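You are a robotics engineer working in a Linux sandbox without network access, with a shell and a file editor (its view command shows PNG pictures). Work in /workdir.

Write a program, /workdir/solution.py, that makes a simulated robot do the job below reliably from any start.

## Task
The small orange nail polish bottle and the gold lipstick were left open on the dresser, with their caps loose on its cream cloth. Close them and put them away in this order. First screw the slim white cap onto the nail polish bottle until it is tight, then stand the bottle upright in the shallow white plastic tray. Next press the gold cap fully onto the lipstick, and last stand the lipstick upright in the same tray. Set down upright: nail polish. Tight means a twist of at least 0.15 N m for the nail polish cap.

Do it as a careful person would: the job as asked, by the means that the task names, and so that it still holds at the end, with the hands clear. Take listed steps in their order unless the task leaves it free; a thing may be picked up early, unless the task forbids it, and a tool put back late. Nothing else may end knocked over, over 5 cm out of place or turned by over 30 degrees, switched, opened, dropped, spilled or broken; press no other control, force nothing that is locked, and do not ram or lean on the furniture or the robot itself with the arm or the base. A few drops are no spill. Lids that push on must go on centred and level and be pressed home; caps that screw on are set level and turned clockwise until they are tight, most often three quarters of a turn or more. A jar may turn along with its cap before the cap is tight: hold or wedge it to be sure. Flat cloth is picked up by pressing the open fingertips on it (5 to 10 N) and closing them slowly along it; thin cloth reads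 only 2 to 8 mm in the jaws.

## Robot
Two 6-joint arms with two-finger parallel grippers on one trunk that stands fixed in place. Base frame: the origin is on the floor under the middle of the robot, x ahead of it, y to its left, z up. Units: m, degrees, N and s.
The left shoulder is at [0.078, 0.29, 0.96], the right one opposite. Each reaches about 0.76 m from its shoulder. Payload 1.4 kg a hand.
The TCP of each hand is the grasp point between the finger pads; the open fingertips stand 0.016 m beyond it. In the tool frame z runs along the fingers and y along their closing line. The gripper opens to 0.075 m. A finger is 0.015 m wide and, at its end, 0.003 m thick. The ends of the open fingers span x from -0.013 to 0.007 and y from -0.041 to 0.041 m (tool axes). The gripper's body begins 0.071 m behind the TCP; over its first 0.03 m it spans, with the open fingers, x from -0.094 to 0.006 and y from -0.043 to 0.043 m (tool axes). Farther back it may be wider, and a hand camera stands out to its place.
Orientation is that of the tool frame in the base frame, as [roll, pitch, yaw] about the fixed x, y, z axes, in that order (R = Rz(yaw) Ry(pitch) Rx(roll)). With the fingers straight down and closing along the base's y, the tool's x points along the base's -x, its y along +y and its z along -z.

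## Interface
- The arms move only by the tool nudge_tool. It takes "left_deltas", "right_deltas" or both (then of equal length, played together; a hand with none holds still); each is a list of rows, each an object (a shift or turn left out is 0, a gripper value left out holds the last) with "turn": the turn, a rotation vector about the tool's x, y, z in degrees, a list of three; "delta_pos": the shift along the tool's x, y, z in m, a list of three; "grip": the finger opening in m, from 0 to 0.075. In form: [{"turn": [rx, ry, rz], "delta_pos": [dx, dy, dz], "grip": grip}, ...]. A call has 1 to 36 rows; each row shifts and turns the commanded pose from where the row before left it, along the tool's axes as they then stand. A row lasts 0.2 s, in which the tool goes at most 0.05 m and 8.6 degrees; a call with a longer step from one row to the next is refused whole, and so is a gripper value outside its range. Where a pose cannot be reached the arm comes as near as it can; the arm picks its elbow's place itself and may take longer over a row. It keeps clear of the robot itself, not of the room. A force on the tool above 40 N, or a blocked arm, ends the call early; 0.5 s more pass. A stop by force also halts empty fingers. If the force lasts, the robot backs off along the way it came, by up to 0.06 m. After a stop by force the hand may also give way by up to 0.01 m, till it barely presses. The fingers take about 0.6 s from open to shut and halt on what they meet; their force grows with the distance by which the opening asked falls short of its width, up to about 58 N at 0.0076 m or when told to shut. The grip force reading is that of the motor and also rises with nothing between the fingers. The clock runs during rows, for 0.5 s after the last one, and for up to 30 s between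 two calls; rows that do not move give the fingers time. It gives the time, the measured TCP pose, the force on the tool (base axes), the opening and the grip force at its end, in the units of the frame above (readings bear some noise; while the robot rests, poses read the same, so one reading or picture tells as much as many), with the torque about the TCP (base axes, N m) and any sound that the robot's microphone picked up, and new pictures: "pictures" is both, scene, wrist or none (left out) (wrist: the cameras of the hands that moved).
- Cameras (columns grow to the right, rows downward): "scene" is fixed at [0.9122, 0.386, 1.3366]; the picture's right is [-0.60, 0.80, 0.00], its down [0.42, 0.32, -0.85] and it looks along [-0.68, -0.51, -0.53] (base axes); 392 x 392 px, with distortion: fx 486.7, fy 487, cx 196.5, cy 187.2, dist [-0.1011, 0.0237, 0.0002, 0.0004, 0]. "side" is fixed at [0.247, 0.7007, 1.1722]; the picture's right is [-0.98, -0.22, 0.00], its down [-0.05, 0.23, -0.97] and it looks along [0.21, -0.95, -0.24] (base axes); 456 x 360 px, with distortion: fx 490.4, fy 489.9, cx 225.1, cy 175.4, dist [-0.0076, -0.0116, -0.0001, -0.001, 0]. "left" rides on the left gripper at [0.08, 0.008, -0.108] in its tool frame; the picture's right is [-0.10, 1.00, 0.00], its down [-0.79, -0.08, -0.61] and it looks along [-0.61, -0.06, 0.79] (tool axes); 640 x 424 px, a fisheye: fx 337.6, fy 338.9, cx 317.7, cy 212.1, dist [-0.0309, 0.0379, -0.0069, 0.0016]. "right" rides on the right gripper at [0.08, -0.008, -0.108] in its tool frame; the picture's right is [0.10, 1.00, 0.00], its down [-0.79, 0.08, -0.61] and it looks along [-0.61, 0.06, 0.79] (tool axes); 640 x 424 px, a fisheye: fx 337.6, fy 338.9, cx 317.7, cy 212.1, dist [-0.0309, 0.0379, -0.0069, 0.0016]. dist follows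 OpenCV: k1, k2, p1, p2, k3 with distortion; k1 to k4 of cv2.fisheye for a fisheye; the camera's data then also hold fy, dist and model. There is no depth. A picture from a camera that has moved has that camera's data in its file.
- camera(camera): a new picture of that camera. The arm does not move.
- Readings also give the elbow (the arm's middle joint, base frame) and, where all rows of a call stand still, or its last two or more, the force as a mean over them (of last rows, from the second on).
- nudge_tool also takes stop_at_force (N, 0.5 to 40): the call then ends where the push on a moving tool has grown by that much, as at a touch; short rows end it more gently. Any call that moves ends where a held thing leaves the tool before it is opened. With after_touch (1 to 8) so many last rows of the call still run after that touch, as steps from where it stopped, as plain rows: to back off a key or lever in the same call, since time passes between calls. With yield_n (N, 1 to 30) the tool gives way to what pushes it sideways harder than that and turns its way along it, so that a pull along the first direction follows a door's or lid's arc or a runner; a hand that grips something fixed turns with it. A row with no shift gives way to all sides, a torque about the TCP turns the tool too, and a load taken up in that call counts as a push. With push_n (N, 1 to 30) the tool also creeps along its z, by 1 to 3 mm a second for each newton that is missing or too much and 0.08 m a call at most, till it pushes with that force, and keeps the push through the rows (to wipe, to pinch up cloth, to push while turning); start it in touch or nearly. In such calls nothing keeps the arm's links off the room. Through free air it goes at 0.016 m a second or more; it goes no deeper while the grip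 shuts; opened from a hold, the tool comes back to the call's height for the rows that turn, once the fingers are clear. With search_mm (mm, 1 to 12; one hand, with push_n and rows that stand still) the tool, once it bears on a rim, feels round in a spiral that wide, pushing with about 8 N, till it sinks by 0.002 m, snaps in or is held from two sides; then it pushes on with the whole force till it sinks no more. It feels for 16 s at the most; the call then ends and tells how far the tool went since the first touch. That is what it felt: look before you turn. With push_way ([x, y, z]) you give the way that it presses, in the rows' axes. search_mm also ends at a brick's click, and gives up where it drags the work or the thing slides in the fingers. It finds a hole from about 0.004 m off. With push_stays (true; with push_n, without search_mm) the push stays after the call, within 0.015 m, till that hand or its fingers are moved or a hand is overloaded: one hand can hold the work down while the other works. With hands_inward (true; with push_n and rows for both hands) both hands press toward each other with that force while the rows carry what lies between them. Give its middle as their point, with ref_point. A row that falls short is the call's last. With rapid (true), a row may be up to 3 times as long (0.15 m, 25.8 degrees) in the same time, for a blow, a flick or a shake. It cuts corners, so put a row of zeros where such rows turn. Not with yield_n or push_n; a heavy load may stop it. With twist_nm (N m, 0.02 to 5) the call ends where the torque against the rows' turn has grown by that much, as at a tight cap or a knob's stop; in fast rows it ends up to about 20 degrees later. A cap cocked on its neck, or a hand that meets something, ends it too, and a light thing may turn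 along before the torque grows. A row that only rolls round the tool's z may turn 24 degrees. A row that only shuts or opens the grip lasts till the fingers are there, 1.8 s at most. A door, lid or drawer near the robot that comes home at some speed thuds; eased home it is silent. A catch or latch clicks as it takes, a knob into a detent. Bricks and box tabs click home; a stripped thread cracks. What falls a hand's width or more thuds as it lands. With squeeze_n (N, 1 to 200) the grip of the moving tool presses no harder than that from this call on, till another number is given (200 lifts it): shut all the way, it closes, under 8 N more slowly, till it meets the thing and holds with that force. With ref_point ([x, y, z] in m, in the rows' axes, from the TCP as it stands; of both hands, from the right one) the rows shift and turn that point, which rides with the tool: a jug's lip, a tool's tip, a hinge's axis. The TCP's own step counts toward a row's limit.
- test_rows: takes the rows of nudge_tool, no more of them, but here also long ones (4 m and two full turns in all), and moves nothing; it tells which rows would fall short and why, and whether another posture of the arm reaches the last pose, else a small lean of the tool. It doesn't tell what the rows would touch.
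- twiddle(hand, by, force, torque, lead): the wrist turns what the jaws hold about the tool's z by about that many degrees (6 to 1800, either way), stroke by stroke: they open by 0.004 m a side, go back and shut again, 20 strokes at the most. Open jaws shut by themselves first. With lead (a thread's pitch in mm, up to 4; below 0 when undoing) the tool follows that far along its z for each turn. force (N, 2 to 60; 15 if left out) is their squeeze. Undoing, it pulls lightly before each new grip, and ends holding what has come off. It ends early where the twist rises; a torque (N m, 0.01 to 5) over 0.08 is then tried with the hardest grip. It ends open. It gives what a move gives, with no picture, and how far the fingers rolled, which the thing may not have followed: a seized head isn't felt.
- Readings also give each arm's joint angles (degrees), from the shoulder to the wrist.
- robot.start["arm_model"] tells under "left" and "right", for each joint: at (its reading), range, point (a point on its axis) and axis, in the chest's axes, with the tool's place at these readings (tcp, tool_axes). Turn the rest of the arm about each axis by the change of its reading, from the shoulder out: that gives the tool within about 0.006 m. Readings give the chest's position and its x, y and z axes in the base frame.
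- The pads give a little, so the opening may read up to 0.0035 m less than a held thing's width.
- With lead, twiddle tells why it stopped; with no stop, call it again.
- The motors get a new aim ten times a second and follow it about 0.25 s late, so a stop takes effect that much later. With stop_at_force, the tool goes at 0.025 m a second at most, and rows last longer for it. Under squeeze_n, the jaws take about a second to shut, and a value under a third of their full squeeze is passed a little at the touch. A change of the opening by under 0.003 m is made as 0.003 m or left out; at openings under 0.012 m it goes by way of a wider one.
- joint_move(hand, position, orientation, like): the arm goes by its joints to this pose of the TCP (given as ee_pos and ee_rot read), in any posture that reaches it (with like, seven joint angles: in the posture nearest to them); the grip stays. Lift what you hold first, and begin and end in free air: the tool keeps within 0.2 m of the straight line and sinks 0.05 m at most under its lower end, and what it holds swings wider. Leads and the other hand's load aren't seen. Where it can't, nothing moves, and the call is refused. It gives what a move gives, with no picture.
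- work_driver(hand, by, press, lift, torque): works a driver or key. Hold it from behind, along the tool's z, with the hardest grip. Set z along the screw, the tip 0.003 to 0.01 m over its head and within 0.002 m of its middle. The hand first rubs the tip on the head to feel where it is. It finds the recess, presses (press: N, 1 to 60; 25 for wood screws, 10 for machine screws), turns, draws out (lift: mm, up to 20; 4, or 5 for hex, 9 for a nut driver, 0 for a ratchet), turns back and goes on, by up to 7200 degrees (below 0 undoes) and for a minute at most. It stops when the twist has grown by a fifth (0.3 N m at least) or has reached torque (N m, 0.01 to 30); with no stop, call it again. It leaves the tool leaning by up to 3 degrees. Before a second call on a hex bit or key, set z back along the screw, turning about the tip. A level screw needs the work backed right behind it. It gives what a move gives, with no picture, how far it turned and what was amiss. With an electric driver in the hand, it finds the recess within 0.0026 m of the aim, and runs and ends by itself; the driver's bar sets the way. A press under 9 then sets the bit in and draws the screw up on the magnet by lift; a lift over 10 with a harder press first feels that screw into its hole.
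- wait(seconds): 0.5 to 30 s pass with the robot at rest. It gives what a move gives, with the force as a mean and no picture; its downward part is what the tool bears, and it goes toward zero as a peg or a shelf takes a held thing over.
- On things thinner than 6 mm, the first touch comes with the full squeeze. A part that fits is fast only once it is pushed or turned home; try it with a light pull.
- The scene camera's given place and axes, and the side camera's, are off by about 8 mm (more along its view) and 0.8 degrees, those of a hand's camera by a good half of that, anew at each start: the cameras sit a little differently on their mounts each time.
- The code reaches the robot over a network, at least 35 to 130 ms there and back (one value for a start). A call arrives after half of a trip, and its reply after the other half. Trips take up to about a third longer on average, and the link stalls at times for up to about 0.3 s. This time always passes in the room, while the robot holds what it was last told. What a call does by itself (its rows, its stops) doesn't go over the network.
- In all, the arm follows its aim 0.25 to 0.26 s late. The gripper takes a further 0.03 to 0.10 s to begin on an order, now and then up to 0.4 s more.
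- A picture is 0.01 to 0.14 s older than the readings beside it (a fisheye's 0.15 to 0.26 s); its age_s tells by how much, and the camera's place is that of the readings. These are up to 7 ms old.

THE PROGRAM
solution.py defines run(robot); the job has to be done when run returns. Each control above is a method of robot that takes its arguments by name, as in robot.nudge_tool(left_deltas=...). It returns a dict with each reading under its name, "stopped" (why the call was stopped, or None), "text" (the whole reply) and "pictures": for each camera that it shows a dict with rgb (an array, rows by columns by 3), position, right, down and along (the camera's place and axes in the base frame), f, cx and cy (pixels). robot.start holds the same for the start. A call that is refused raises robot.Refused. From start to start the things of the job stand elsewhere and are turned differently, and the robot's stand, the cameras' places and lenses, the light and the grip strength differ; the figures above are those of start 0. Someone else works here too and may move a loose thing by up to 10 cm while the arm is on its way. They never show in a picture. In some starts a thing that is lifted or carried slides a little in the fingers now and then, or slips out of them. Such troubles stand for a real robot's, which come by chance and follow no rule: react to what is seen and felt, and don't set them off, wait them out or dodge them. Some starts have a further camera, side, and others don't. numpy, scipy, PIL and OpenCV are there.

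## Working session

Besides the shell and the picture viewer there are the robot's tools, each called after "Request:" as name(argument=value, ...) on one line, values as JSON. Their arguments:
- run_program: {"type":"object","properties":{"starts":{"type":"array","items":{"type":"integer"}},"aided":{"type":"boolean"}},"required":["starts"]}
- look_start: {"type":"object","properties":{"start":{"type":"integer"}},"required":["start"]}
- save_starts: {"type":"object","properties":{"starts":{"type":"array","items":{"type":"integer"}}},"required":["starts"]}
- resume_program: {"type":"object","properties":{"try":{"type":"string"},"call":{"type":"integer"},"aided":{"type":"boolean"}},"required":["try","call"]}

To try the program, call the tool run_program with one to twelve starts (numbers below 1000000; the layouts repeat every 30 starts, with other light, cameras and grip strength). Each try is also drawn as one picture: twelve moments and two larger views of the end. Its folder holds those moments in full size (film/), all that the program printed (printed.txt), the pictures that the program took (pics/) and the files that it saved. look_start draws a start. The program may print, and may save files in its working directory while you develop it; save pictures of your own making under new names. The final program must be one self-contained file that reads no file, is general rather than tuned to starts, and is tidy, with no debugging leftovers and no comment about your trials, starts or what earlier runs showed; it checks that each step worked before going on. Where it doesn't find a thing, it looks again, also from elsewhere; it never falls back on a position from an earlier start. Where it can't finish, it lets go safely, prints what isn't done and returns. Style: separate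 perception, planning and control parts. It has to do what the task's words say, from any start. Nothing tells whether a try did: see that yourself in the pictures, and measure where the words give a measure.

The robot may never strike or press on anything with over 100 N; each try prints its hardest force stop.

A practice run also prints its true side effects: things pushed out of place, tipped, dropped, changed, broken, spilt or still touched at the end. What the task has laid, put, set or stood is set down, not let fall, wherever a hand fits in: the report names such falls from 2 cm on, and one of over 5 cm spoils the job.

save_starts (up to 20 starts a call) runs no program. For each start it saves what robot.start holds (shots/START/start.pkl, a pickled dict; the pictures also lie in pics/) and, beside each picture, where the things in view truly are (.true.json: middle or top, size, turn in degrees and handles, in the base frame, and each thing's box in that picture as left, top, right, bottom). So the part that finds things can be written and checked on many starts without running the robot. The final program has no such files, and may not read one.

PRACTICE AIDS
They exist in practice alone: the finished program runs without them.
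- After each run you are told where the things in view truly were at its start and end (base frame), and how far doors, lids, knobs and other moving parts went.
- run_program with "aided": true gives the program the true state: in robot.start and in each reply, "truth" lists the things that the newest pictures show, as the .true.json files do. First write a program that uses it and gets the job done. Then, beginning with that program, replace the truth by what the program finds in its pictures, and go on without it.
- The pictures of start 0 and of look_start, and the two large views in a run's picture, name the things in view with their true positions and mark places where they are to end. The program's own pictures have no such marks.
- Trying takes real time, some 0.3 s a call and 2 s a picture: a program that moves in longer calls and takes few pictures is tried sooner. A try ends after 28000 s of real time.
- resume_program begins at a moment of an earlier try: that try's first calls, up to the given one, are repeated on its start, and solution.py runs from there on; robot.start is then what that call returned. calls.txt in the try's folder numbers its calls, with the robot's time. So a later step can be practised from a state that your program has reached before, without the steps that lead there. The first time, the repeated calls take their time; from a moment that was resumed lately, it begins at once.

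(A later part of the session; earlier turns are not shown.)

```bash
cd /workdir && ls && wc -l src/* src_v2/* && cat src/0_geometry.py && cat src/1_images.py
```

```text
a1.py
a10.py
a11.py
a12.py
a13.py
a14.py
a15.py
a2.py
a3.py
a4.py
a5.py
a6.py
a7.py
a8.py
a9.py
a9b.py
a9c.py
att.py
build.py
ck.py
data
dev.py
devlib.py
e1.py
e10.py
e2.py
e3.py
e4.py
e5.py
e6.py
e7.py
e8.py
e9.py
ecommon.py
ed.py
exp.py
fing.py
fing2.py
finger.pkl
ft.py
h1.py
h2.py
h3.py
h4.py
kin.py
lay.py
lg.py
m1.py
m2.py
mont.py
off.py
off2.py
off3.py
ov.py
pics
plot.py
pr.py
prof.pkl
prof.py
r1.py
runs
s1.py
s2.py
s3.py
sfm.py
sh.py
shots
show.py
sim.py
sl.py
solution.py
src
src_old
src_v1
src_v2
start0
t_det.py
vis.py
x.py
   177 src/0_geometry.py
   314 src/1_images.py
   290 src/2_tracker.py
   238 src/3_finding.py
   297 src/4_planning.py
   184 src/5_control.py
   539 src/6_job.py
   172 src_v2/0_geometry.py
   313 src_v2/1_images.py
   283 src_v2/2_tracker.py
   208 src_v2/3_finding.py
   266 src_v2/4_planning.py
   184 src_v2/5_control.py
   487 src_v2/6_job.py
  3952 total
"""Close the nail polish and the lipstick, and stand both in the tray.

Lengths are in metres and angles in radians, unless a name or a comment says
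otherwise. A pose is a 4 x 4 matrix in the robot's base frame.
"""
from contextlib import suppress
from itertools import product

import cv2
import numpy as np
from scipy.spatial import KDTree
from scipy.spatial.transform import Rotation

MM = 1e-3
DEG = np.pi / 180
UP = np.array([0.0, 0.0, 1.0])
LEFT, RIGHT = "left", "right"
OTHER = {LEFT: RIGHT, RIGHT: LEFT}
BOTTLE, WHITE_CAP = "nail polish bottle", "white cap"
LIPSTICK, GOLD_CAP = "lipstick", "gold cap"
BASES = {WHITE_CAP: BOTTLE, GOLD_CAP: LIPSTICK}
TABLE, FRONT, TRAY = "dresser top", "dresser's front edge", "tray"


class Trouble(Exception):
    """A step did not work out; the message says what."""


# =============================================================================
# Geometry
# =============================================================================

def unit(v):
    return v / (np.linalg.norm(v, axis=-1, keepdims=True) + 1e-12)


def rotation(vector):
    angle = np.sqrt(np.dot(vector, vector)) + 1e-15
    x, y, z = np.asarray(vector) / angle
    k = np.array([[0, -z, y], [z, 0, -x], [-y, x, 0]])
    return np.eye(3) + np.sin(angle) * k + (1 - np.cos(angle)) * k @ k


def rotation_vector(matrix):
    return Rotation.from_matrix(matrix).as_rotvec()


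def exact_axes(x, y, z):
    """The rotation matrix nearest to three rounded axes."""
    return Rotation.from_matrix(np.array([x, y, z]).T).as_matrix()


def pose(position=(0, 0, 0), axes=None):
    out = np.eye(4)
    out[:3, 3] = position
    if axes is not None:
        out[:3, :3] = axes
    return out


def offset(six):
    """The pose of a shift and a rotation vector."""
    return pose(six[:3], rotation(six[3:]))


def inverse(p):
    return pose(-p[:3, :3].T @ p[:3, 3], p[:3, :3].T)


def place(p, points):
    return np.asarray(points) @ p[:3, :3].T + p[:3, 3]


def shifted(p, shift):
    return pose(p[:3, 3] + shift, p[:3, :3])


def turned(p, vector, pivot):
    """The pose after a turn by a rotation vector about a point."""
    turn = rotation(vector)
    return pose(pivot + turn @ (p[:3, 3] - pivot), turn @ p[:3, :3])


def turn_between(a, b):
    """The rotation vector that takes direction a to direction b."""
    normal = np.cross(a, b)
    return unit(normal) * np.arctan2(np.linalg.norm(normal), np.dot(a, b))


def difference(a, b):
    """Shift and rotation vector (base axes) that take pose a to pose b."""
    return np.r_[b[:3, 3] - a[:3, 3], rotation_vector(b[:3, :3] @ a[:3, :3].T)]


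def between(a, b, share):
    gap = difference(a, b) * share
    return pose(a[:3, 3] + gap[:3], rotation(gap[3:]) @ a[:3, :3])


def line(a, b, step, angle_step):
    """Poses on the straight way from a (left out) to b."""
    gap = difference(a, b)
    count = int(max(np.linalg.norm(gap[:3]) / step, np.linalg.norm(gap[3:]) / angle_step)) + 1
    return [between(a, b, (k + 1) / count) for k in range(count)]


def heading(azimuth):
    return np.array([np.cos(azimuth), np.sin(azimuth), 0.0])


def azimuth_of(v):
    return np.arctan2(v[1], v[0])


def hand_axes(azimuth, pitch):
    """Tool axes with the fingers raised from straight down by pitch, toward azimuth."""
    return rotation(UP * azimuth) @ rotation([0, -pitch, 0]) @ np.diag([-1.0, 1.0, -1.0])


def is_upright(thing):
    return thing[2, 2] > np.cos(15 * DEG)


def axes_along(direction):
    """Axes whose z is the given direction."""
    return rotation(turn_between(UP, unit(direction)))


class Arm:
    """Kinematics of one arm, from the model that the robot reports."""

    JOINTS = [0, 1, 3, 4, 5, 6]

    def __init__(self, start, side):
        model = start["arm_model"][side]
        chest = pose(start["chest position"], exact_axes(*start["chest axes"]))
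        self.home = np.array(model["at"])[self.JOINTS] * DEG
        self.limits = np.array(model["range"])[self.JOINTS] * DEG
        self.points = place(chest, np.array(model["point"])[self.JOINTS])
        self.axes = unit(np.array(model["axis"])[self.JOINTS] @ chest[:3, :3].T)
        self.tool = chest @ pose(model["tcp"], exact_axes(*model["tool_axes"]))
        self.base = self.points[0]

    def chain(self, q):
        """The tool's pose, and each joint's point and axis."""
        turn, shift, points, axes = np.eye(3), np.zeros(3), [], []
        for point, axis, angle in zip(self.points, self.axes, q - self.home):
            points.append(turn @ point + shift)
            axes.append(turn @ axis)
            step = rotation(axes[-1] * angle)
            turn, shift = step @ turn, step @ (shift - points[-1]) + points[-1]
        return pose(shift, turn) @ self.tool, np.array(points), np.array(axes)

    def forward(self, q):
        return self.chain(q)[0]

    def jacobian(self, q):
        tool, points, axes = self.chain(q)
        return np.r_[np.cross(axes, tool[:3, 3] - points).T, axes.T]

    def within_limits(self, q, margin):
        return np.clip(q, self.limits[:, 0] + margin, self.limits[:, 1] - margin)

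    def solve(self, goal, q, margin=0.0, offsets=0.0):
        """Joint readings for a tool pose, and by how much they miss it; the joints are off their readings by offsets."""
        weight = np.array([1, 1, 1, 0.2, 0.2, 0.2])
        for _ in range(40):
            error = difference(self.forward(q + offsets), goal) * weight
            if np.linalg.norm(error) < 0.01 * MM:
                break
            jac = self.jacobian(q + offsets) * weight[:, None]
            step = jac.T @ np.linalg.solve(jac @ jac.T + 3e-5 * np.eye(6), error)
            step *= min(1, 20 * DEG / np.abs(step).max())
            q = self.within_limits(q + step, margin)
        return q, np.linalg.norm(error)


# =============================================================================
# Perception: shapes, pictures and outlines
# =============================================================================

class Solid:
    """A thing that is round about its z axis; profile rows are (radius, height) in mm."""

    def __init__(self, paint, profile):
        self.paint = paint
        self.profile = np.array([(0, 0)] + profile + [(0, profile[-1][1])]) * MM
        self.radius, self.height = self.profile.max(axis=0)

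    def radius_at(self, z):
        heights = self.profile[:, 1] + 1e-9 * np.arange(len(self.profile))
        return np.interp(z, heights, self.profile[:, 0], 0, 0)

    def corners(self, grown=0.0):
        return np.array([heading(angle) * (r + grown) + UP * z
                         for r, z in self.profile[1:-1] for angle in np.arange(12) * 30 * DEG])

    def hides(self, points, eye, beyond=0.0):
        """Which points are behind or in the solid (own frame), seen from eye."""
        rays = unit(points - eye)
        nearest = rays @ (UP * self.height / 2 - eye)
        depths = nearest[:, None] + np.arange(-36, 37) * MM
        probes = eye + rays[:, None] * depths[..., None]
        inside = np.hypot(probes[..., 0], probes[..., 1]) < self.radius_at(probes[..., 2])
        return (inside & (depths < np.linalg.norm(points - eye, axis=1)[:, None] + beyond)).any(axis=1)

    def outline(self, eye, step):
        """Points of the silhouette seen from eye and their outward normals (own frame)."""
        distance, rows = np.hypot(eye[0], eye[1]), []
        sides = np.diff(self.profile, axis=0)
        normals = unit(sides[:, ::-1] * [1, -1])
        for i, (corner, side, normal) in enumerate(zip(self.profile, sides, normals)):
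            graze = (corner[0] * normal[0] - normal[1] * (eye[2] - corner[1])) / (distance * normal[0] + 1e-12)
            if abs(graze) < 1:
                count = int(np.linalg.norm(side) / step + 0.5)
                rows += [(*(corner + side * (k + 0.5) / count), sign * np.arccos(graze), *unit(side), 0, *normal)
                         for k in range(count) for sign in (1, -1)]
            if i and sides[i - 1, 0] * side[1] > sides[i - 1, 1] * side[0]:
                angles = np.arange(-np.pi, np.pi, step / corner[0])
                to_eye = np.c_[distance * np.cos(angles), np.full(len(angles), eye[2])] - corner
                rim = (to_eye @ normal > 0) != (to_eye @ normals[i - 1] > 0)
                rows += [(*corner, angle, 0, 0, 1, *(normal + normals[i - 1])) for angle in angles[rim]]
        r, z, angle, run_r, run_z, run_round, out_r, out_z = np.array(rows).T[..., None]
        angle = angle + azimuth_of(eye)
        radial = np.c_[np.cos(angle), np.sin(angle), 0 * angle]
        points = r * radial + z * UP
        normal = unit(np.cross(run_r * radial + run_z * UP + run_round * np.cross(UP, radial), eye - points))
        normal *= np.sign((normal * (out_r * radial + out_z * UP)).sum(axis=1, keepdims=True))
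        free = ~self.hides(points + 0.3 * MM * normal, eye, beyond=1.0)
        return points[free], normal[free]


class Tray:
    """The tray: thin walls round a floor. Its frame is at its foot, with x along its length."""

    HALF, HEIGHT, FLOOR = np.array([0.084, 0.054]), 0.035, 0.004

    @classmethod
    def beyond_wall(cls, points):
        return (np.abs(points[..., :2]) - cls.HALF).max(axis=-1)

    @classmethod
    def hides(cls, points, eye):
        """Which points are behind a wall (own frame), seen from eye."""
        climb = (cls.HEIGHT + 3 * MM - points[:, 2]) / np.maximum(eye[2] - points[:, 2], MM)
        shares = np.clip(climb, 0, 1)[:, None] * np.linspace(0, 1, 12)
        inside = cls.beyond_wall(points[:, None] + shares[..., None] * (eye - points)[:, None]) < 0
        return inside.any(axis=1) & ~inside.all(axis=1)


SOLIDS = {
    BOTTLE: Solid("orange", [(13.3, 0), (14.7, 2.7), (13.6, 29.9), (5.7, 36.3), (5.7, 43.5)]),
    LIPSTICK: Solid("gold", [(8.2, 0), (8.9, 0.8), (8.9, 24.8), (7.4, 25.8), (7.4, 48.6), (5.9, 49.4),
                             (5.9, 57.7), (2.2, 65.8)]),
    GOLD_CAP: Solid("gold", [(9.6, 0), (9.6, 44.8), (8.9, 45.5)]),
    WHITE_CAP: Solid("white", [(8.1, 0), (6.0, 32.6), (5.3, 33.3)]),
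}
CAPPED_LIPSTICK = Solid("gold", [(8.9, 0), (8.9, 25.8), (9.6, 26.3), (9.6, 71.8)])

# A finger's edge in the tool frame, y outward from its pad: down the pad's far side, then up its back.
FINGER_EDGE = np.array([(-40.1, 0, -35), (-21.5, 0, -6), (-13.2, 0, 6), (-3.6, 0, 15.7), (7.5, 0, 15.3),
                        (7.5, 2.5, 13.6), (7.3, 7.3, -12), (7.7, 22.2, -49)]) * MM
FINGER_ROOT = np.array([(7.7, 22, -64), (7.7, 0, -64), (-60, 0, -64)]) * MM
GRIPPER_BODY = np.array([(x, y, z) for x in (-94, 6) for y in (-43, 43) for z in (-101, -71)]) * MM


def sample(image, pixels):
    """The image's values at an array of (column, row) places."""
    flat = pixels.reshape(-1, 2).astype(np.float32)
    padded = np.resize(flat, (len(flat) // 1024 + 1, 1024, 2))
    values = cv2.remap(image, padded, None, cv2.INTER_LINEAR, borderMode=cv2.BORDER_CONSTANT)
    return values.reshape((-1,) + image.shape[2:])[:len(flat)].reshape(pixels.shape[:-1] + image.shape[2:])


def ramp(x, low, high):
    return np.clip((x - low) / (high - low), 0, 1)


class View:
    """A picture of a hand's fisheye camera."""

    def __init__(self, picture, side, tint=None):
        self.side, self.joints = side, None
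        self.rgb = cv2.GaussianBlur(picture["rgb"].astype(np.float32), (0, 0), 0.5)
        self.pose = pose(picture["position"], exact_axes(picture["right"], picture["down"], picture["along"]))
        self.focal = np.array([picture["f"], picture["fy"]])
        self.centre = np.array([picture["cx"], picture["cy"]])
        self.distortion = np.r_[np.array(picture["dist"])[::-1], 1]
        self.hidden = np.zeros(self.rgb.shape[:2], np.float32)
        self.tint = self.cloth_tint() if tint is None else tint
        self.paints, self.grain = self.paint_maps(), self.grain_map()

    @property
    def eye(self):
        return self.pose[:3, 3]

    def project(self, points):
        local = (points - self.eye) @ self.pose[:3, :3]
        aside = np.hypot(local[..., 0], local[..., 1]) + 1e-12
        angle = np.minimum(np.arctan2(aside, local[..., 2]), 1.6)
        scale = angle * np.polyval(self.distortion, angle ** 2) / aside
        return local[..., :2] * scale[..., None] * self.focal + self.centre

    def shows(self, pixels, margin=4):
        """Which pixels lie in the picture and beside the hands."""
        size = np.array(self.rgb.shape[1::-1])
        return ((pixels > margin) & (pixels < size - 1 - margin)).all(axis=-1) & (sample(self.hidden, pixels) < 0.5)

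    def cover(self, bodies):
        """A mask of the pixels that some convex bodies, each given by its corners, take up."""
        mask = np.zeros(self.rgb.shape[:2], np.float32)
        for corners in bodies:
            if (unit(corners - self.eye) @ self.pose[:3, 2]).min() > 0.1:
                hull = cv2.convexHull(np.round(self.project(corners)).astype(np.int32))
                cv2.fillConvexPoly(mask, hull, 1)
        return mask

    def cloth_tint(self):
        """The colour of the bright, pale part of the picture, which is mostly cloth."""
        pixels = self.rgb[::3, ::3].reshape(-1, 3)
        pixels = pixels[(pixels.min(axis=1) > 0.6 * pixels.max(axis=1)) & (pixels.max(axis=1) < 250)]
        bright = pixels[pixels.sum(axis=1) > np.percentile(pixels.sum(axis=1), 70)]
        return np.median(bright / bright[:, :1], axis=0)

    def paint_maps(self):
        """For each paint, how well each pixel matches it, from 0 to 1."""
        balanced = cv2.GaussianBlur(self.rgb, (0, 0), 0.7) / (255 * self.tint).astype(np.float32)
        hue, saturation, value = cv2.split(cv2.cvtColor(balanced, cv2.COLOR_RGB2HSV))
        hue = (hue + 120) % 360 - 120
        value = value / np.percentile(value, 92)
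        vivid = ramp(saturation, 0.2, 0.45) * ramp(value, 0.15, 0.35)
        smooth = cv2.GaussianBlur(balanced, (0, 0), 1.0)
        blueness = np.log((smooth[..., 2] + 0.02) / (smooth[..., 0] + 0.02))
        pale = ramp(value, 0.28, 0.42) * ramp(saturation, 0.34, 0.24)
        return {"orange": vivid * ramp(np.abs(hue - 21), 13, 7),
                "gold": vivid * ramp(np.abs(hue - 44), 16, 10),
                "pink": vivid * ramp(np.abs(hue + 14), 24, 14),
                "lit": ramp(value, 0.18, 0.32),
                "pale": pale,
                "white": pale * ramp(blueness, -0.25, 0.25)}

    def fade_backdrop(self, backdrop):
        """Count nothing as white that an earlier view from the same place shows too."""
        change = cv2.GaussianBlur(np.log((self.rgb + 15) / (backdrop.rgb + 15)), (0, 0), 0.8)
        change = np.linalg.norm(change - np.median(change, axis=(0, 1)), axis=2)
        for paint in ("white", "pale"):
            self.paints[paint] *= ramp(change, 0.06, 0.2)

    def grain_map(self):
        """For each pixel, the direction in which the colour changes, as cosine and sine of twice its angle."""
        logs = np.log(cv2.GaussianBlur(self.rgb, (0, 0), 0.8) + 15)
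        layers = np.dstack([logs.mean(axis=2), 3 * cv2.GaussianBlur(logs[..., 2] - logs[..., 0], (0, 0), 0.7)])
        x, y = cv2.Sobel(layers, -1, 1, 0), cv2.Sobel(layers, -1, 0, 1)
        moments = np.dstack([(x * x - y * y).sum(axis=2), (2 * x * y).sum(axis=2), (x * x + y * y).sum(axis=2)])
        moments = cv2.GaussianBlur(moments, (0, 0), 1.1)
        return moments[..., :2] / (moments[..., 2:] + 0.003)


class Outline:
    """Points of an edge in space with their pixels and the pixel directions across it."""

    def __init__(self, view, points, normals):
        self.view, self.points, self.pixels = view, points, view.project(points)
        slopes = np.stack([view.project(points + 1e-5 * e) - self.pixels for e in np.eye(3)], axis=-1) / 1e-5
        along = np.einsum("nij,nj->ni", slopes, np.cross(normals, points - view.eye))
        self.across = unit(along[:, ::-1] * [1, -1])
        self.across *= np.sign(np.einsum("ni,nij,nj->n", self.across, slopes, normals))[:, None]
        self.gain = np.einsum("ni,nij->nj", self.across, slopes)

    def rows(self):
        """How far each point moves across the edge (pixels) under a twist about the base's origin."""
        return np.c_[self.gain, np.cross(self.points, self.gain)]

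    def beside(self, image, distance, shifts=np.zeros(2)):
        return sample(image, self.pixels + distance * self.across + shifts[..., None, :])

    def edges(self, reach, shading, faint):
        """Distance across to the strongest near edge, and how clear it is (0 to 1).

        shading is the weight of a step in brightness beside one in colour; a
        step of the size faint counts half.
        """
        steps = np.arange(-reach - 2, reach + 2.01, 0.25)
        probes = self.pixels[:, None] + steps[:, None] * self.across[:, None]
        along = (self.across[:, ::-1] * [1, -1])[:, None]
        colours = sum(sample(self.view.rgb, probes + k * along) for k in (-1, 0, 1)) / 3
        change, colour = colours[:, 8:] - colours[:, :-8], unit(colours[:, 8:] + colours[:, :-8])
        size = np.sqrt(np.maximum((change ** 2).sum(-1) - (1 - shading ** 2) * (change * colour).sum(-1) ** 2, 0))
        steps, before, here, after = steps[5:-5], size[:, :-2], size[:, 1:-1], size[:, 2:]
        peaks = (here >= after) & (here > before) & (np.abs(steps) <= reach)
        merit = peaks * here * np.exp(-(steps / reach) ** 2)
        best = np.arange(len(merit)), merit.argmax(axis=1)
        bend = before[best] - 2 * here[best] + after[best] - 1e-6
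        distance = steps[best[1]] + 0.25 * np.clip(0.5 * (before[best] - after[best]) / bend, -1, 1)
        return distance, peaks[best] * here[best] ** 2 / (here[best] ** 2 + faint ** 2)


def paint_image(view, name):
    paint = view.paints[SOLIDS[name].paint]
    return np.maximum(paint, view.paints["pink"]) if name == LIPSTICK else paint


def solid_outline(view, name, where, others=(), step=1.2 * MM):
    """The outline of a thing at a pose, less what the other (name, pose) pairs and the fingers hide."""
    points, normals = SOLIDS[name].outline(place(inverse(where), view.eye), step)
    points, normals = place(where, points), normals @ where[:3, :3].T
    free = view.shows(view.project(points))
    for other, there in others:
        back = inverse(there)
        free &= ~SOLIDS.get(other, Tray).hides(place(back, points + 0.3 * MM * normals), place(back, view.eye))
    return Outline(view, points[free], normals[free]), free.mean()


def paint_step(name, inside, outside):
    """How clearly the paint ends between two samples; white is only a shade bluer than the cloth."""
    return np.clip((inside - outside) * (14 if SOLIDS[name].paint == "white" else 1), -1, 1)


def outline_match(outline, name, shifts):
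    """How well the picture shows a thing's outline, on all sides, at each of the pixel shifts; about 1 at best.

    The paint counts, and the direction of the edges; what lies in deep shadow counts little.
    """
    view, paint, white = outline.view, paint_image(outline.view, name), SOLIDS[name].paint == "white"
    inside, outside = outline.beside(paint, -2, shifts), outline.beside(paint, 2, shifts)
    lit_inside, lit_outside = (outline.beside(view.paints["lit"], side, shifts) for side in (-2, 2))
    step = outline.beside(view.rgb, -1.5, shifts), outline.beside(view.rgb, 1.5, shifts)
    contrast = np.linalg.norm(step[0] - step[1], axis=-1) / (step[0].sum(axis=-1) + step[1].sum(axis=-1) + 60)
    painted = 0.6 * paint_step(name, inside, outside) + 0.4 * ramp(inside, 0.1, 0.45) * ramp(contrast, 0.005, 0.03)
    body = np.maximum(outline.beside(view.paints["pale"], -2, shifts) if white else inside, 1 - lit_inside)
    x, y = outline.across.T
    aligned = (outline.beside(view.grain, 0, shifts) * np.c_[x * x - y * y, 2 * x * y]).sum(axis=-1)
    match = (0.4 * painted + 0.35 * aligned * (1 + np.sqrt(body))) * (1.25 if white else 1)
    weights = 0.2 + np.maximum(lit_inside, lit_outside)
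    weights /= weights.sum(axis=-1, keepdims=True)
    mean = (weights * match).sum(axis=-1)
    return mean - np.linalg.norm((weights * (match - mean[..., None])) @ outline.across, axis=-1)


def best_shift(outline, name, doubt):
    """The pixel shift at which a thing's outline fits best, given the shift's covariance, and how well."""
    reach = min(3.5 * np.sqrt(np.linalg.eigvalsh(doubt)[-1]), 90)
    shift = np.zeros(2)
    for span, step in ((reach, 2 if reach > 8 else 1), (1.5, 0.5)):
        ticks = np.arange(-(span // step), span // step + 1) * step
        shifts = shift + np.stack(np.meshgrid(ticks, ticks), axis=-1).reshape(-1, 2)
        surprise = (shifts @ np.linalg.inv(doubt) * shifts).sum(axis=1)
        shifts, surprise = shifts[surprise < 16], surprise[surprise < 16]
        match = outline_match(outline, name, shifts)
        best = np.argmax(match * (1 - 0.015 * surprise))
        shift = shifts[best]
    return shift, match[best]


def finger_outline(view, tool, opening):
    points, runs = [], []
    for sign in (1, -1):
        edge = place(tool, (FINGER_EDGE + [0, opening / 2, 0]) * [1, sign, 1])
        pad_in_view = sign * place(inverse(tool), view.eye)[1] < opening / 2 - 12 * MM
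        for a, b in list(zip(edge, edge[1:]))[0 if pad_in_view else 4:]:
            count = int(np.linalg.norm(b - a) / (1.5 * MM))
            points += [a + (b - a) * (k + 0.5) / count for k in range(count)]
            runs += [b - a] * count
    return Outline(view, np.array(points), unit(np.cross(runs, np.array(points) - view.eye)))


def hand_corners(tool, opening):
    """The corners of each finger and of the gripper's body."""
    finger = np.r_[FINGER_EDGE, FINGER_ROOT] + [0, opening / 2, 0]
    return [place(tool, corners) for corners in (finger, finger * [1, -1, 1], GRIPPER_BODY)]


def finger_mask(view, tool, opening):
    """The pixels that a hand's fingers take up in its own camera."""
    mask = np.zeros(view.rgb.shape[:2], np.float32)
    for corners in hand_corners(tool, opening + 1.4 * MM)[:2]:
        cv2.fillPoly(mask, [np.round(view.project(corners)).astype(np.int32)], 1)
    return mask


def finger_shift(view, tool, opening):
    """The shift of the camera (tool axes) at which the fingers' edges fit the picture best."""
    outline = finger_outline(view, tool, opening)
    ticks = np.arange(-15, 16) * MM
    shifts = np.stack(np.meshgrid(ticks, ticks, ticks[::2]), axis=-1).reshape(-1, 3) @ view.pose[:3, :3].T
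    image = cv2.GaussianBlur(np.log(view.rgb + 25), (0, 0), 1.3)
    pixels, across = view.project(outline.points[::3] - shifts[:, None]), 2 * outline.across[::3]
    contrast = np.linalg.norm(sample(image, pixels + across) - sample(image, pixels - across), axis=-1)
    return shifts[np.minimum(contrast, 0.4).mean(axis=1).argmax()] @ tool[:3, :3]
```

```bash
cd /workdir && cat src/2_tracker.py
```

```text
# =============================================================================
# Perception: where the hands and the things truly are
# =============================================================================

def spread(*millimetres_and_degrees):
    return np.array(millimetres_and_degrees) * ([MM] * 3 + [DEG] * 3)


class Tracker:
    """An iterated Kalman filter over the arms' errors and the things' poses.

    Each arm has offsets of its joints, an offset of its camera's mount and
    some play that changes as it moves. Each thing has a pose on a carrier:
    the dresser top, a hand or another thing. The measurements are edges of
    the things and of the fingers in the hands' pictures.
    """

    JOINT_OFFSETS = np.array([0.6, 2, 2, 3.5, 2, 3]) * DEG
    MOUNT = spread(4, 4, 4, 0.3, 0.3, 0.3)
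    PLAY = spread(1.5, 1.5, 1.5, 0.25, 0.25, 0.25)
    STANDING = spread(20, 20, 0.2, 0.1, 0.1, 0.1)
    CREEP = spread(0.1, 0.1, 0.05, 0.02, 0.02, 0)
    HELD_CREEP = spread(0.3, 0.3, 0.3, 0.5, 0.5, 0)
    SHARED_EDGE_NOISE = np.array([0.3, 0.3, 0.5])
    SEEN, SEEN_IN_HAND = 0.42, 0.33

    def __init__(self, start):
        self.arms, self.blocks, sigmas = {side: Arm(start, side) for side in (LEFT, RIGHT)}, {}, []
        for key, sigma in ([((side, "joints"), self.JOINT_OFFSETS) for side in self.arms]
                           + [((side, "mount"), self.MOUNT) for side in self.arms]
                           + [((side, "play"), self.PLAY) for side in self.arms]
                           + [(TABLE, [0.05])] + [(name, self.STANDING) for name in (*SOLIDS, TRAY, FRONT)]):
            self.blocks[key] = slice(len(sigmas), len(sigmas) + len(sigma))
            sigmas += list(sigma)
        self.state, self.covariance = np.zeros(len(sigmas)), np.diag(np.square(sigmas))
        self.state[self.blocks[TABLE]] = 0.8
        self.things, self.joints, self.openings, self.tints = {}, {}, {}, {}
        self.mounts = {side: inverse(read_pose(start, side)) @ View(start["pictures"][side], side).pose
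                       for side in self.arms}
        self.read(start)

    def read(self, reply):
        """Take over the arms' readings; the play changes as the arms move."""
        for side, arm in self.arms.items():
            rough = np.array(reply[side + "_joint angles"])[Arm.JOINTS] * DEG
            q = arm.solve(read_pose(reply, side), rough)[0]
            travel = np.abs(q - self.joints.get(side, q)).max()
            keep = np.exp(-travel / (40 * DEG) - 0.02 * (travel > 0.1 * DEG))
            block = self.blocks[side, "play"]
            self.state[block] *= keep
            self.covariance[block] *= keep
            self.covariance[:, block] *= keep
            self.loosen((side, "play"), self.PLAY * np.sqrt(1 - keep ** 2))
            self.joints[side], self.openings[side] = q, reply[side + "_width"]

    def loosen(self, key, sigma):
        block = self.blocks[key]
        self.covariance[block, block] += np.diag(np.square(sigma))

    def put(self, name, carrier, where, sigma):
        """Note that a thing is at about this pose and rides on that carrier."""
        block = self.blocks[name]
        self.things[name] = carrier, inverse(self.poses()[carrier]) @ where
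        self.state[block] = self.covariance[block] = self.covariance[:, block] = 0
        self.loosen(name, sigma)

    def hand_over(self, name, carrier, sigma):
        """Note that a thing now rides on another carrier, and may have moved by about sigma."""
        block, slopes, where = self.blocks[name], self.slopes(), self[name]
        twists = (slopes[name] - slopes[carrier]).T
        change = np.eye(len(self.state))
        change[block] = np.c_[(twists[:, :3] + np.cross(twists[:, 3:], where[:3, 3])) @ where[:3, :3],
                              twists[:, 3:] @ where[:3, :3]].T
        self.covariance = change @ self.covariance @ change.T
        self.things[name], self.state[block] = (carrier, inverse(self[carrier]) @ where), 0
        self.loosen(name, sigma)

    def seat(self, name, carrier, height, sigma):
        """Note that a thing has come to rest upright on a carrier, at this height on it."""
        self.hand_over(name, carrier, sigma)
        self.things[name] = carrier, pose([*self.things[name][1][:2, 3], height])
        known = np.arange(len(self.state))[self.blocks[name]][2:]
        self.covariance[known] = self.covariance[:, known] = 0
        self.covariance[known, known] = np.square(self.STANDING[2:])

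    def insist(self, name, rows, misses):
        """Update the filter with the knowledge that some lengths are nil; rows tell how they go with a thing's pose."""
        slopes = np.zeros((len(rows), len(self.state)))
        slopes[:, self.blocks[name]] = rows
        doubt = slopes @ self.covariance @ slopes.T + np.eye(len(rows)) * (0.3 * MM) ** 2
        gain = self.covariance @ slopes.T @ np.linalg.inv(doubt)
        self.state -= gain @ misses
        self.covariance -= gain @ slopes @ self.covariance

    def sight(self, name, side, where, sigma):
        """Note a pose on the dresser such that it shares later corrections of the camera that saw it."""
        self.put(name, side, where, sigma)
        self.hand_over(name, TABLE, np.zeros(6))

    def floor_at(self, point):
        """The height of the cloth, or of the tray's floor, under a point."""
        in_tray = TRAY in self.things and Tray.beyond_wall(place(inverse(self[TRAY]), point)) < 0
        return self.table_height + Tray.FLOOR * in_tray

    def ground(self, name):
        """Note that a thing that has just been sighted stands upright on the floor under it."""
        height = self.floor_at(self.middle(name)) - self.table_height
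        self.insist(name, np.eye(6)[2:3], self.things[name][1][2:3, 3] - height)
        self.seat(name, TABLE, height, np.zeros(6))

    def pinch(self, name, side):
        """Note that a hand has shut on a thing, whose axis is thus midway between the pads."""
        self.hand_over(name, side, spread(1, 1, 1.5, 1.5, 1.5, 0.1))
        block, seat = self.blocks[name], self.things[name][1]
        closing, points = seat[1, :3], np.outer([0.25, 0.75], UP * SOLIDS[name].height)
        for motion in (np.r_[closing, 0, 0, 0] * 5 * MM, np.r_[0, 0, 0, np.cross(UP, closing)] * closing[2]):
            self.covariance[block, block] += np.outer(motion, motion)
        self.insist(name, np.c_[[closing, closing], np.cross(points, closing)], place(seat, points)[:, 1])

    @property
    def solids(self):
        return [name for name in SOLIDS if name in self.things]

    def carrier(self, name):
        return self.things[name][0]

    def load(self, carrier):
        """The things that ride on a carrier, and those that ride on them."""
        riders = [name for name in self.solids if self.carrier(name) == carrier]
        return riders + [name for rider in riders for name in self.load(rider)]

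    def poses(self, state=None):
        """The true poses of the dresser top, the tools, their cameras and the known things."""
        state = self.state if state is None else state
        out = {TABLE: pose(UP * state[self.blocks[TABLE]])}
        for side, arm in self.arms.items():
            joints, mount, play = (state[self.blocks[side, part]] for part in ("joints", "mount", "play"))
            out[side] = arm.forward(self.joints[side] + joints) @ offset(play)
            out[side, "camera"] = out[side] @ self.mounts[side] @ offset(mount)
        for name in sorted(self.things, key=lambda n: self.things[n][0] in SOLIDS):
            carrier, seat = self.things[name]
            out[name] = out[carrier] @ seat @ offset(state[self.blocks[name]])
        return out

    def __getitem__(self, key):
        return self.poses()[key]

    def middle(self, name):
        return place(self[name], UP * SOLIDS[name].height / 2)

    @property
    def table_height(self):
        return self.state[self.blocks[TABLE]][0]

    def joints_for(self, side, goal, near, margin=2 * DEG):
        """The joint readings at which the tool is truly at goal, and by how much they miss it."""
        offsets, play = (self.state[self.blocks[side, part]] for part in ("joints", "play"))
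        return self.arms[side].solve(goal @ inverse(offset(play)), near, margin, offsets)

    def slopes(self):
        """For each pose, its twist about the base's origin per unit of each state variable."""
        backs = {key: inverse(p) for key, p in self.poses().items()}
        slopes = {key: np.zeros((6, len(self.state))) for key in backs}
        for i, nudge in enumerate(np.eye(len(self.state)) * 1e-6):
            for key, p in self.poses(self.state + nudge).items():
                m = p @ backs[key]
                slopes[key][:, i] = np.r_[m[:3, 3], m[2, 1], m[0, 2], m[1, 0]] / 1e-6
        return slopes

    def view(self, side, picture):
        """Take in a picture; the fingers' edges in it tell how the camera sits on the hand."""
        first = side not in self.tints
        view = View(picture, side, self.tints.get(side))
        self.tints[side], view.joints = view.tint, self.joints[side]
        if first:
            shift = finger_shift(view, self.aim(view)[side], self.openings[side])
            self.state[self.blocks[side, "mount"]][:3] += shift @ self.mounts[side][:3, :3]
        self.fit(view, [side], (4, 3, 2, 2) if first else (2, 2), self.state)
        return view

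    def aim(self, view):
        """Give a view the best known pose of its camera; return all poses."""
        poses, side = self.poses(), view.side
        view.pose = poses[side, "camera"]
        other = view.cover(hand_corners(poses[OTHER[side]], self.openings[OTHER[side]]))
        view.hidden = finger_mask(view, poses[side], self.openings[side]) + cv2.dilate(other, np.ones((5, 5)))
        return poses

    def review(self, view):
        """Give an older view the pose that its camera had, by what is now known of the arm."""
        joints, mount = (self.state[self.blocks[view.side, part]] for part in ("joints", "mount"))
        view.pose = self.arms[view.side].forward(view.joints + joints) @ self.mounts[view.side] @ offset(mount)
        return view

    def outline(self, view, name, poses, step=1.2 * MM):
        others = [(other, poses[other]) for other in self.things if other not in (name, FRONT)]
        return solid_outline(view, name, poses[name], others, step)

    def measure(self, view, key, poses, reach):
        """The outline of a hand's fingers or of a thing, the distances to the picture's edges and their weight matrix."""
        if key in self.arms:
            outline = finger_outline(view, poses[key], self.openings[key])
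            distances, clear = outline.edges(reach, 1.0, 20)
        else:
            outline = self.outline(view, key, poses)[0]
            distances, clear = outline.edges(reach, 0.4, 6)
            clear *= ramp(outline.beside(paint_image(view, key), -3), 0.05, 0.3)
        weights = np.diag(clear / (1 + (4 * distances / reach) ** 2))
        shared = np.c_[outline.across, np.ones(len(clear))]
        ties = np.linalg.inv(shared.T @ weights @ shared + np.diag(self.SHARED_EDGE_NOISE ** -2))
        return outline, distances, weights - weights @ shared @ ties @ shared.T @ weights

    def fit(self, view, keys, reaches, guess):
        """Update the filter with the edges of these hands or things, starting from a guess of the state."""
        prior, slopes, information = self.state.copy(), self.slopes(), scaled_inverse(self.covariance)
        self.state = guess.copy()
        for reach in reaches:
            poses, total, pull = self.aim(view), information.copy(), information @ (prior - self.state)
            for key in keys:
                outline, distances, weights = self.measure(view, key, poses, reach)
                rows = outline.rows() @ (slopes[key] - slopes[view.side, "camera"])
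                total += rows.T @ weights @ rows
                pull += rows.T @ weights @ distances
            self.covariance = scaled_inverse(total)
            self.state += self.covariance @ pull
        self.aim(view)

    def is_seen(self, name, match):
        """Whether an outline matches well enough; the fingers shade and hide much of a held thing."""
        return match > (self.SEEN_IN_HAND if self.carrier(name) in self.arms else self.SEEN)

    def spot(self, view, names):
        """Find the things' outlines one by one, each near where the ones before let it be expected.

        Returns the state that this suggests and how well each thing matched; hidden ones are left out.
        """
        prior, covariance, slopes, matches = self.state.copy(), self.covariance, self.slopes(), {}
        for name in [n for n in SOLIDS if n in names]:
            outline, share = self.outline(view, name, self.aim(view), 2 * MM)
            if share > 0.3:
                across = outline.across
                rows = outline.rows() @ (slopes[name] - slopes[view.side, "camera"])
                rows = np.linalg.solve(across.T @ across + 0.1 * np.eye(2), across.T @ rows)
                doubt = rows @ covariance @ rows.T + np.eye(2)
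                shift, matches[name] = best_shift(outline, name, doubt + np.eye(2))
                if self.is_seen(name, matches[name]):
                    gain = covariance @ rows.T @ np.linalg.inv(doubt)
                    self.state, covariance = self.state + gain @ shift, covariance - gain @ rows @ covariance
        guess, self.state = self.state, prior
        return guess, matches

    def check_grip(self, view, name):
        """Allow for a slide or turn of a held thing between the pads, if that fits the view clearly better."""
        covariance, match = self.covariance.copy(), self.spot(view, [name])[1].get(name, 1)
        seat, block = inverse(self[self.carrier(name)]) @ self[name], self.blocks[name]
        closing, grip = seat[1, :3], inverse(seat)[:3, 3]
        for motion in (np.r_[UP, 0, 0, 0] * 8 * MM, np.r_[np.cross(closing, UP), 0, 0, 0] * 3 * MM,
                       np.r_[np.cross(grip, closing), closing] * 5 * DEG):
            self.covariance[block, block] += np.outer(motion, motion)
        if self.spot(view, [name])[1].get(name, 0) < max(match + 0.15, 0.5):
            self.covariance = covariance

    def shows_slides(self, view, name):
        """Whether a view can tell a slide: not of the faint cap from afar, nor of gold on gold."""
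        if name == GOLD_CAP:
            return np.linalg.norm(self.middle(GOLD_CAP) - self.middle(LIPSTICK)) > 0.05
        return name != WHITE_CAP or self.carrier(name) == view.side

    def follow(self, view, names):
        """Follow the named things in a view; return how well each was seen, unless it was hidden."""
        for name in names:
            held = self.carrier(name) in self.arms
            self.loosen(name, self.HELD_CREEP if held else self.CREEP)
            if held and self.shows_slides(view, name):
                self.check_grip(view, name)
        guess, matches = self.spot(view, names)
        self.fit(view, [name for name in matches if self.is_seen(name, matches[name])], (4, 4, 3, 2, 2), guess)
        return matches


def scaled_inverse(matrix):
    scale = np.outer(*[np.diag(matrix) ** -0.5] * 2)
    return np.linalg.inv(matrix * scale) * scale


def read_pose(reply, side):
    axes = Rotation.from_euler("xyz", reply[side + "_ee_rot"], degrees=True).as_matrix()
    return pose(reply[side + "_ee_pos"], axes)
```

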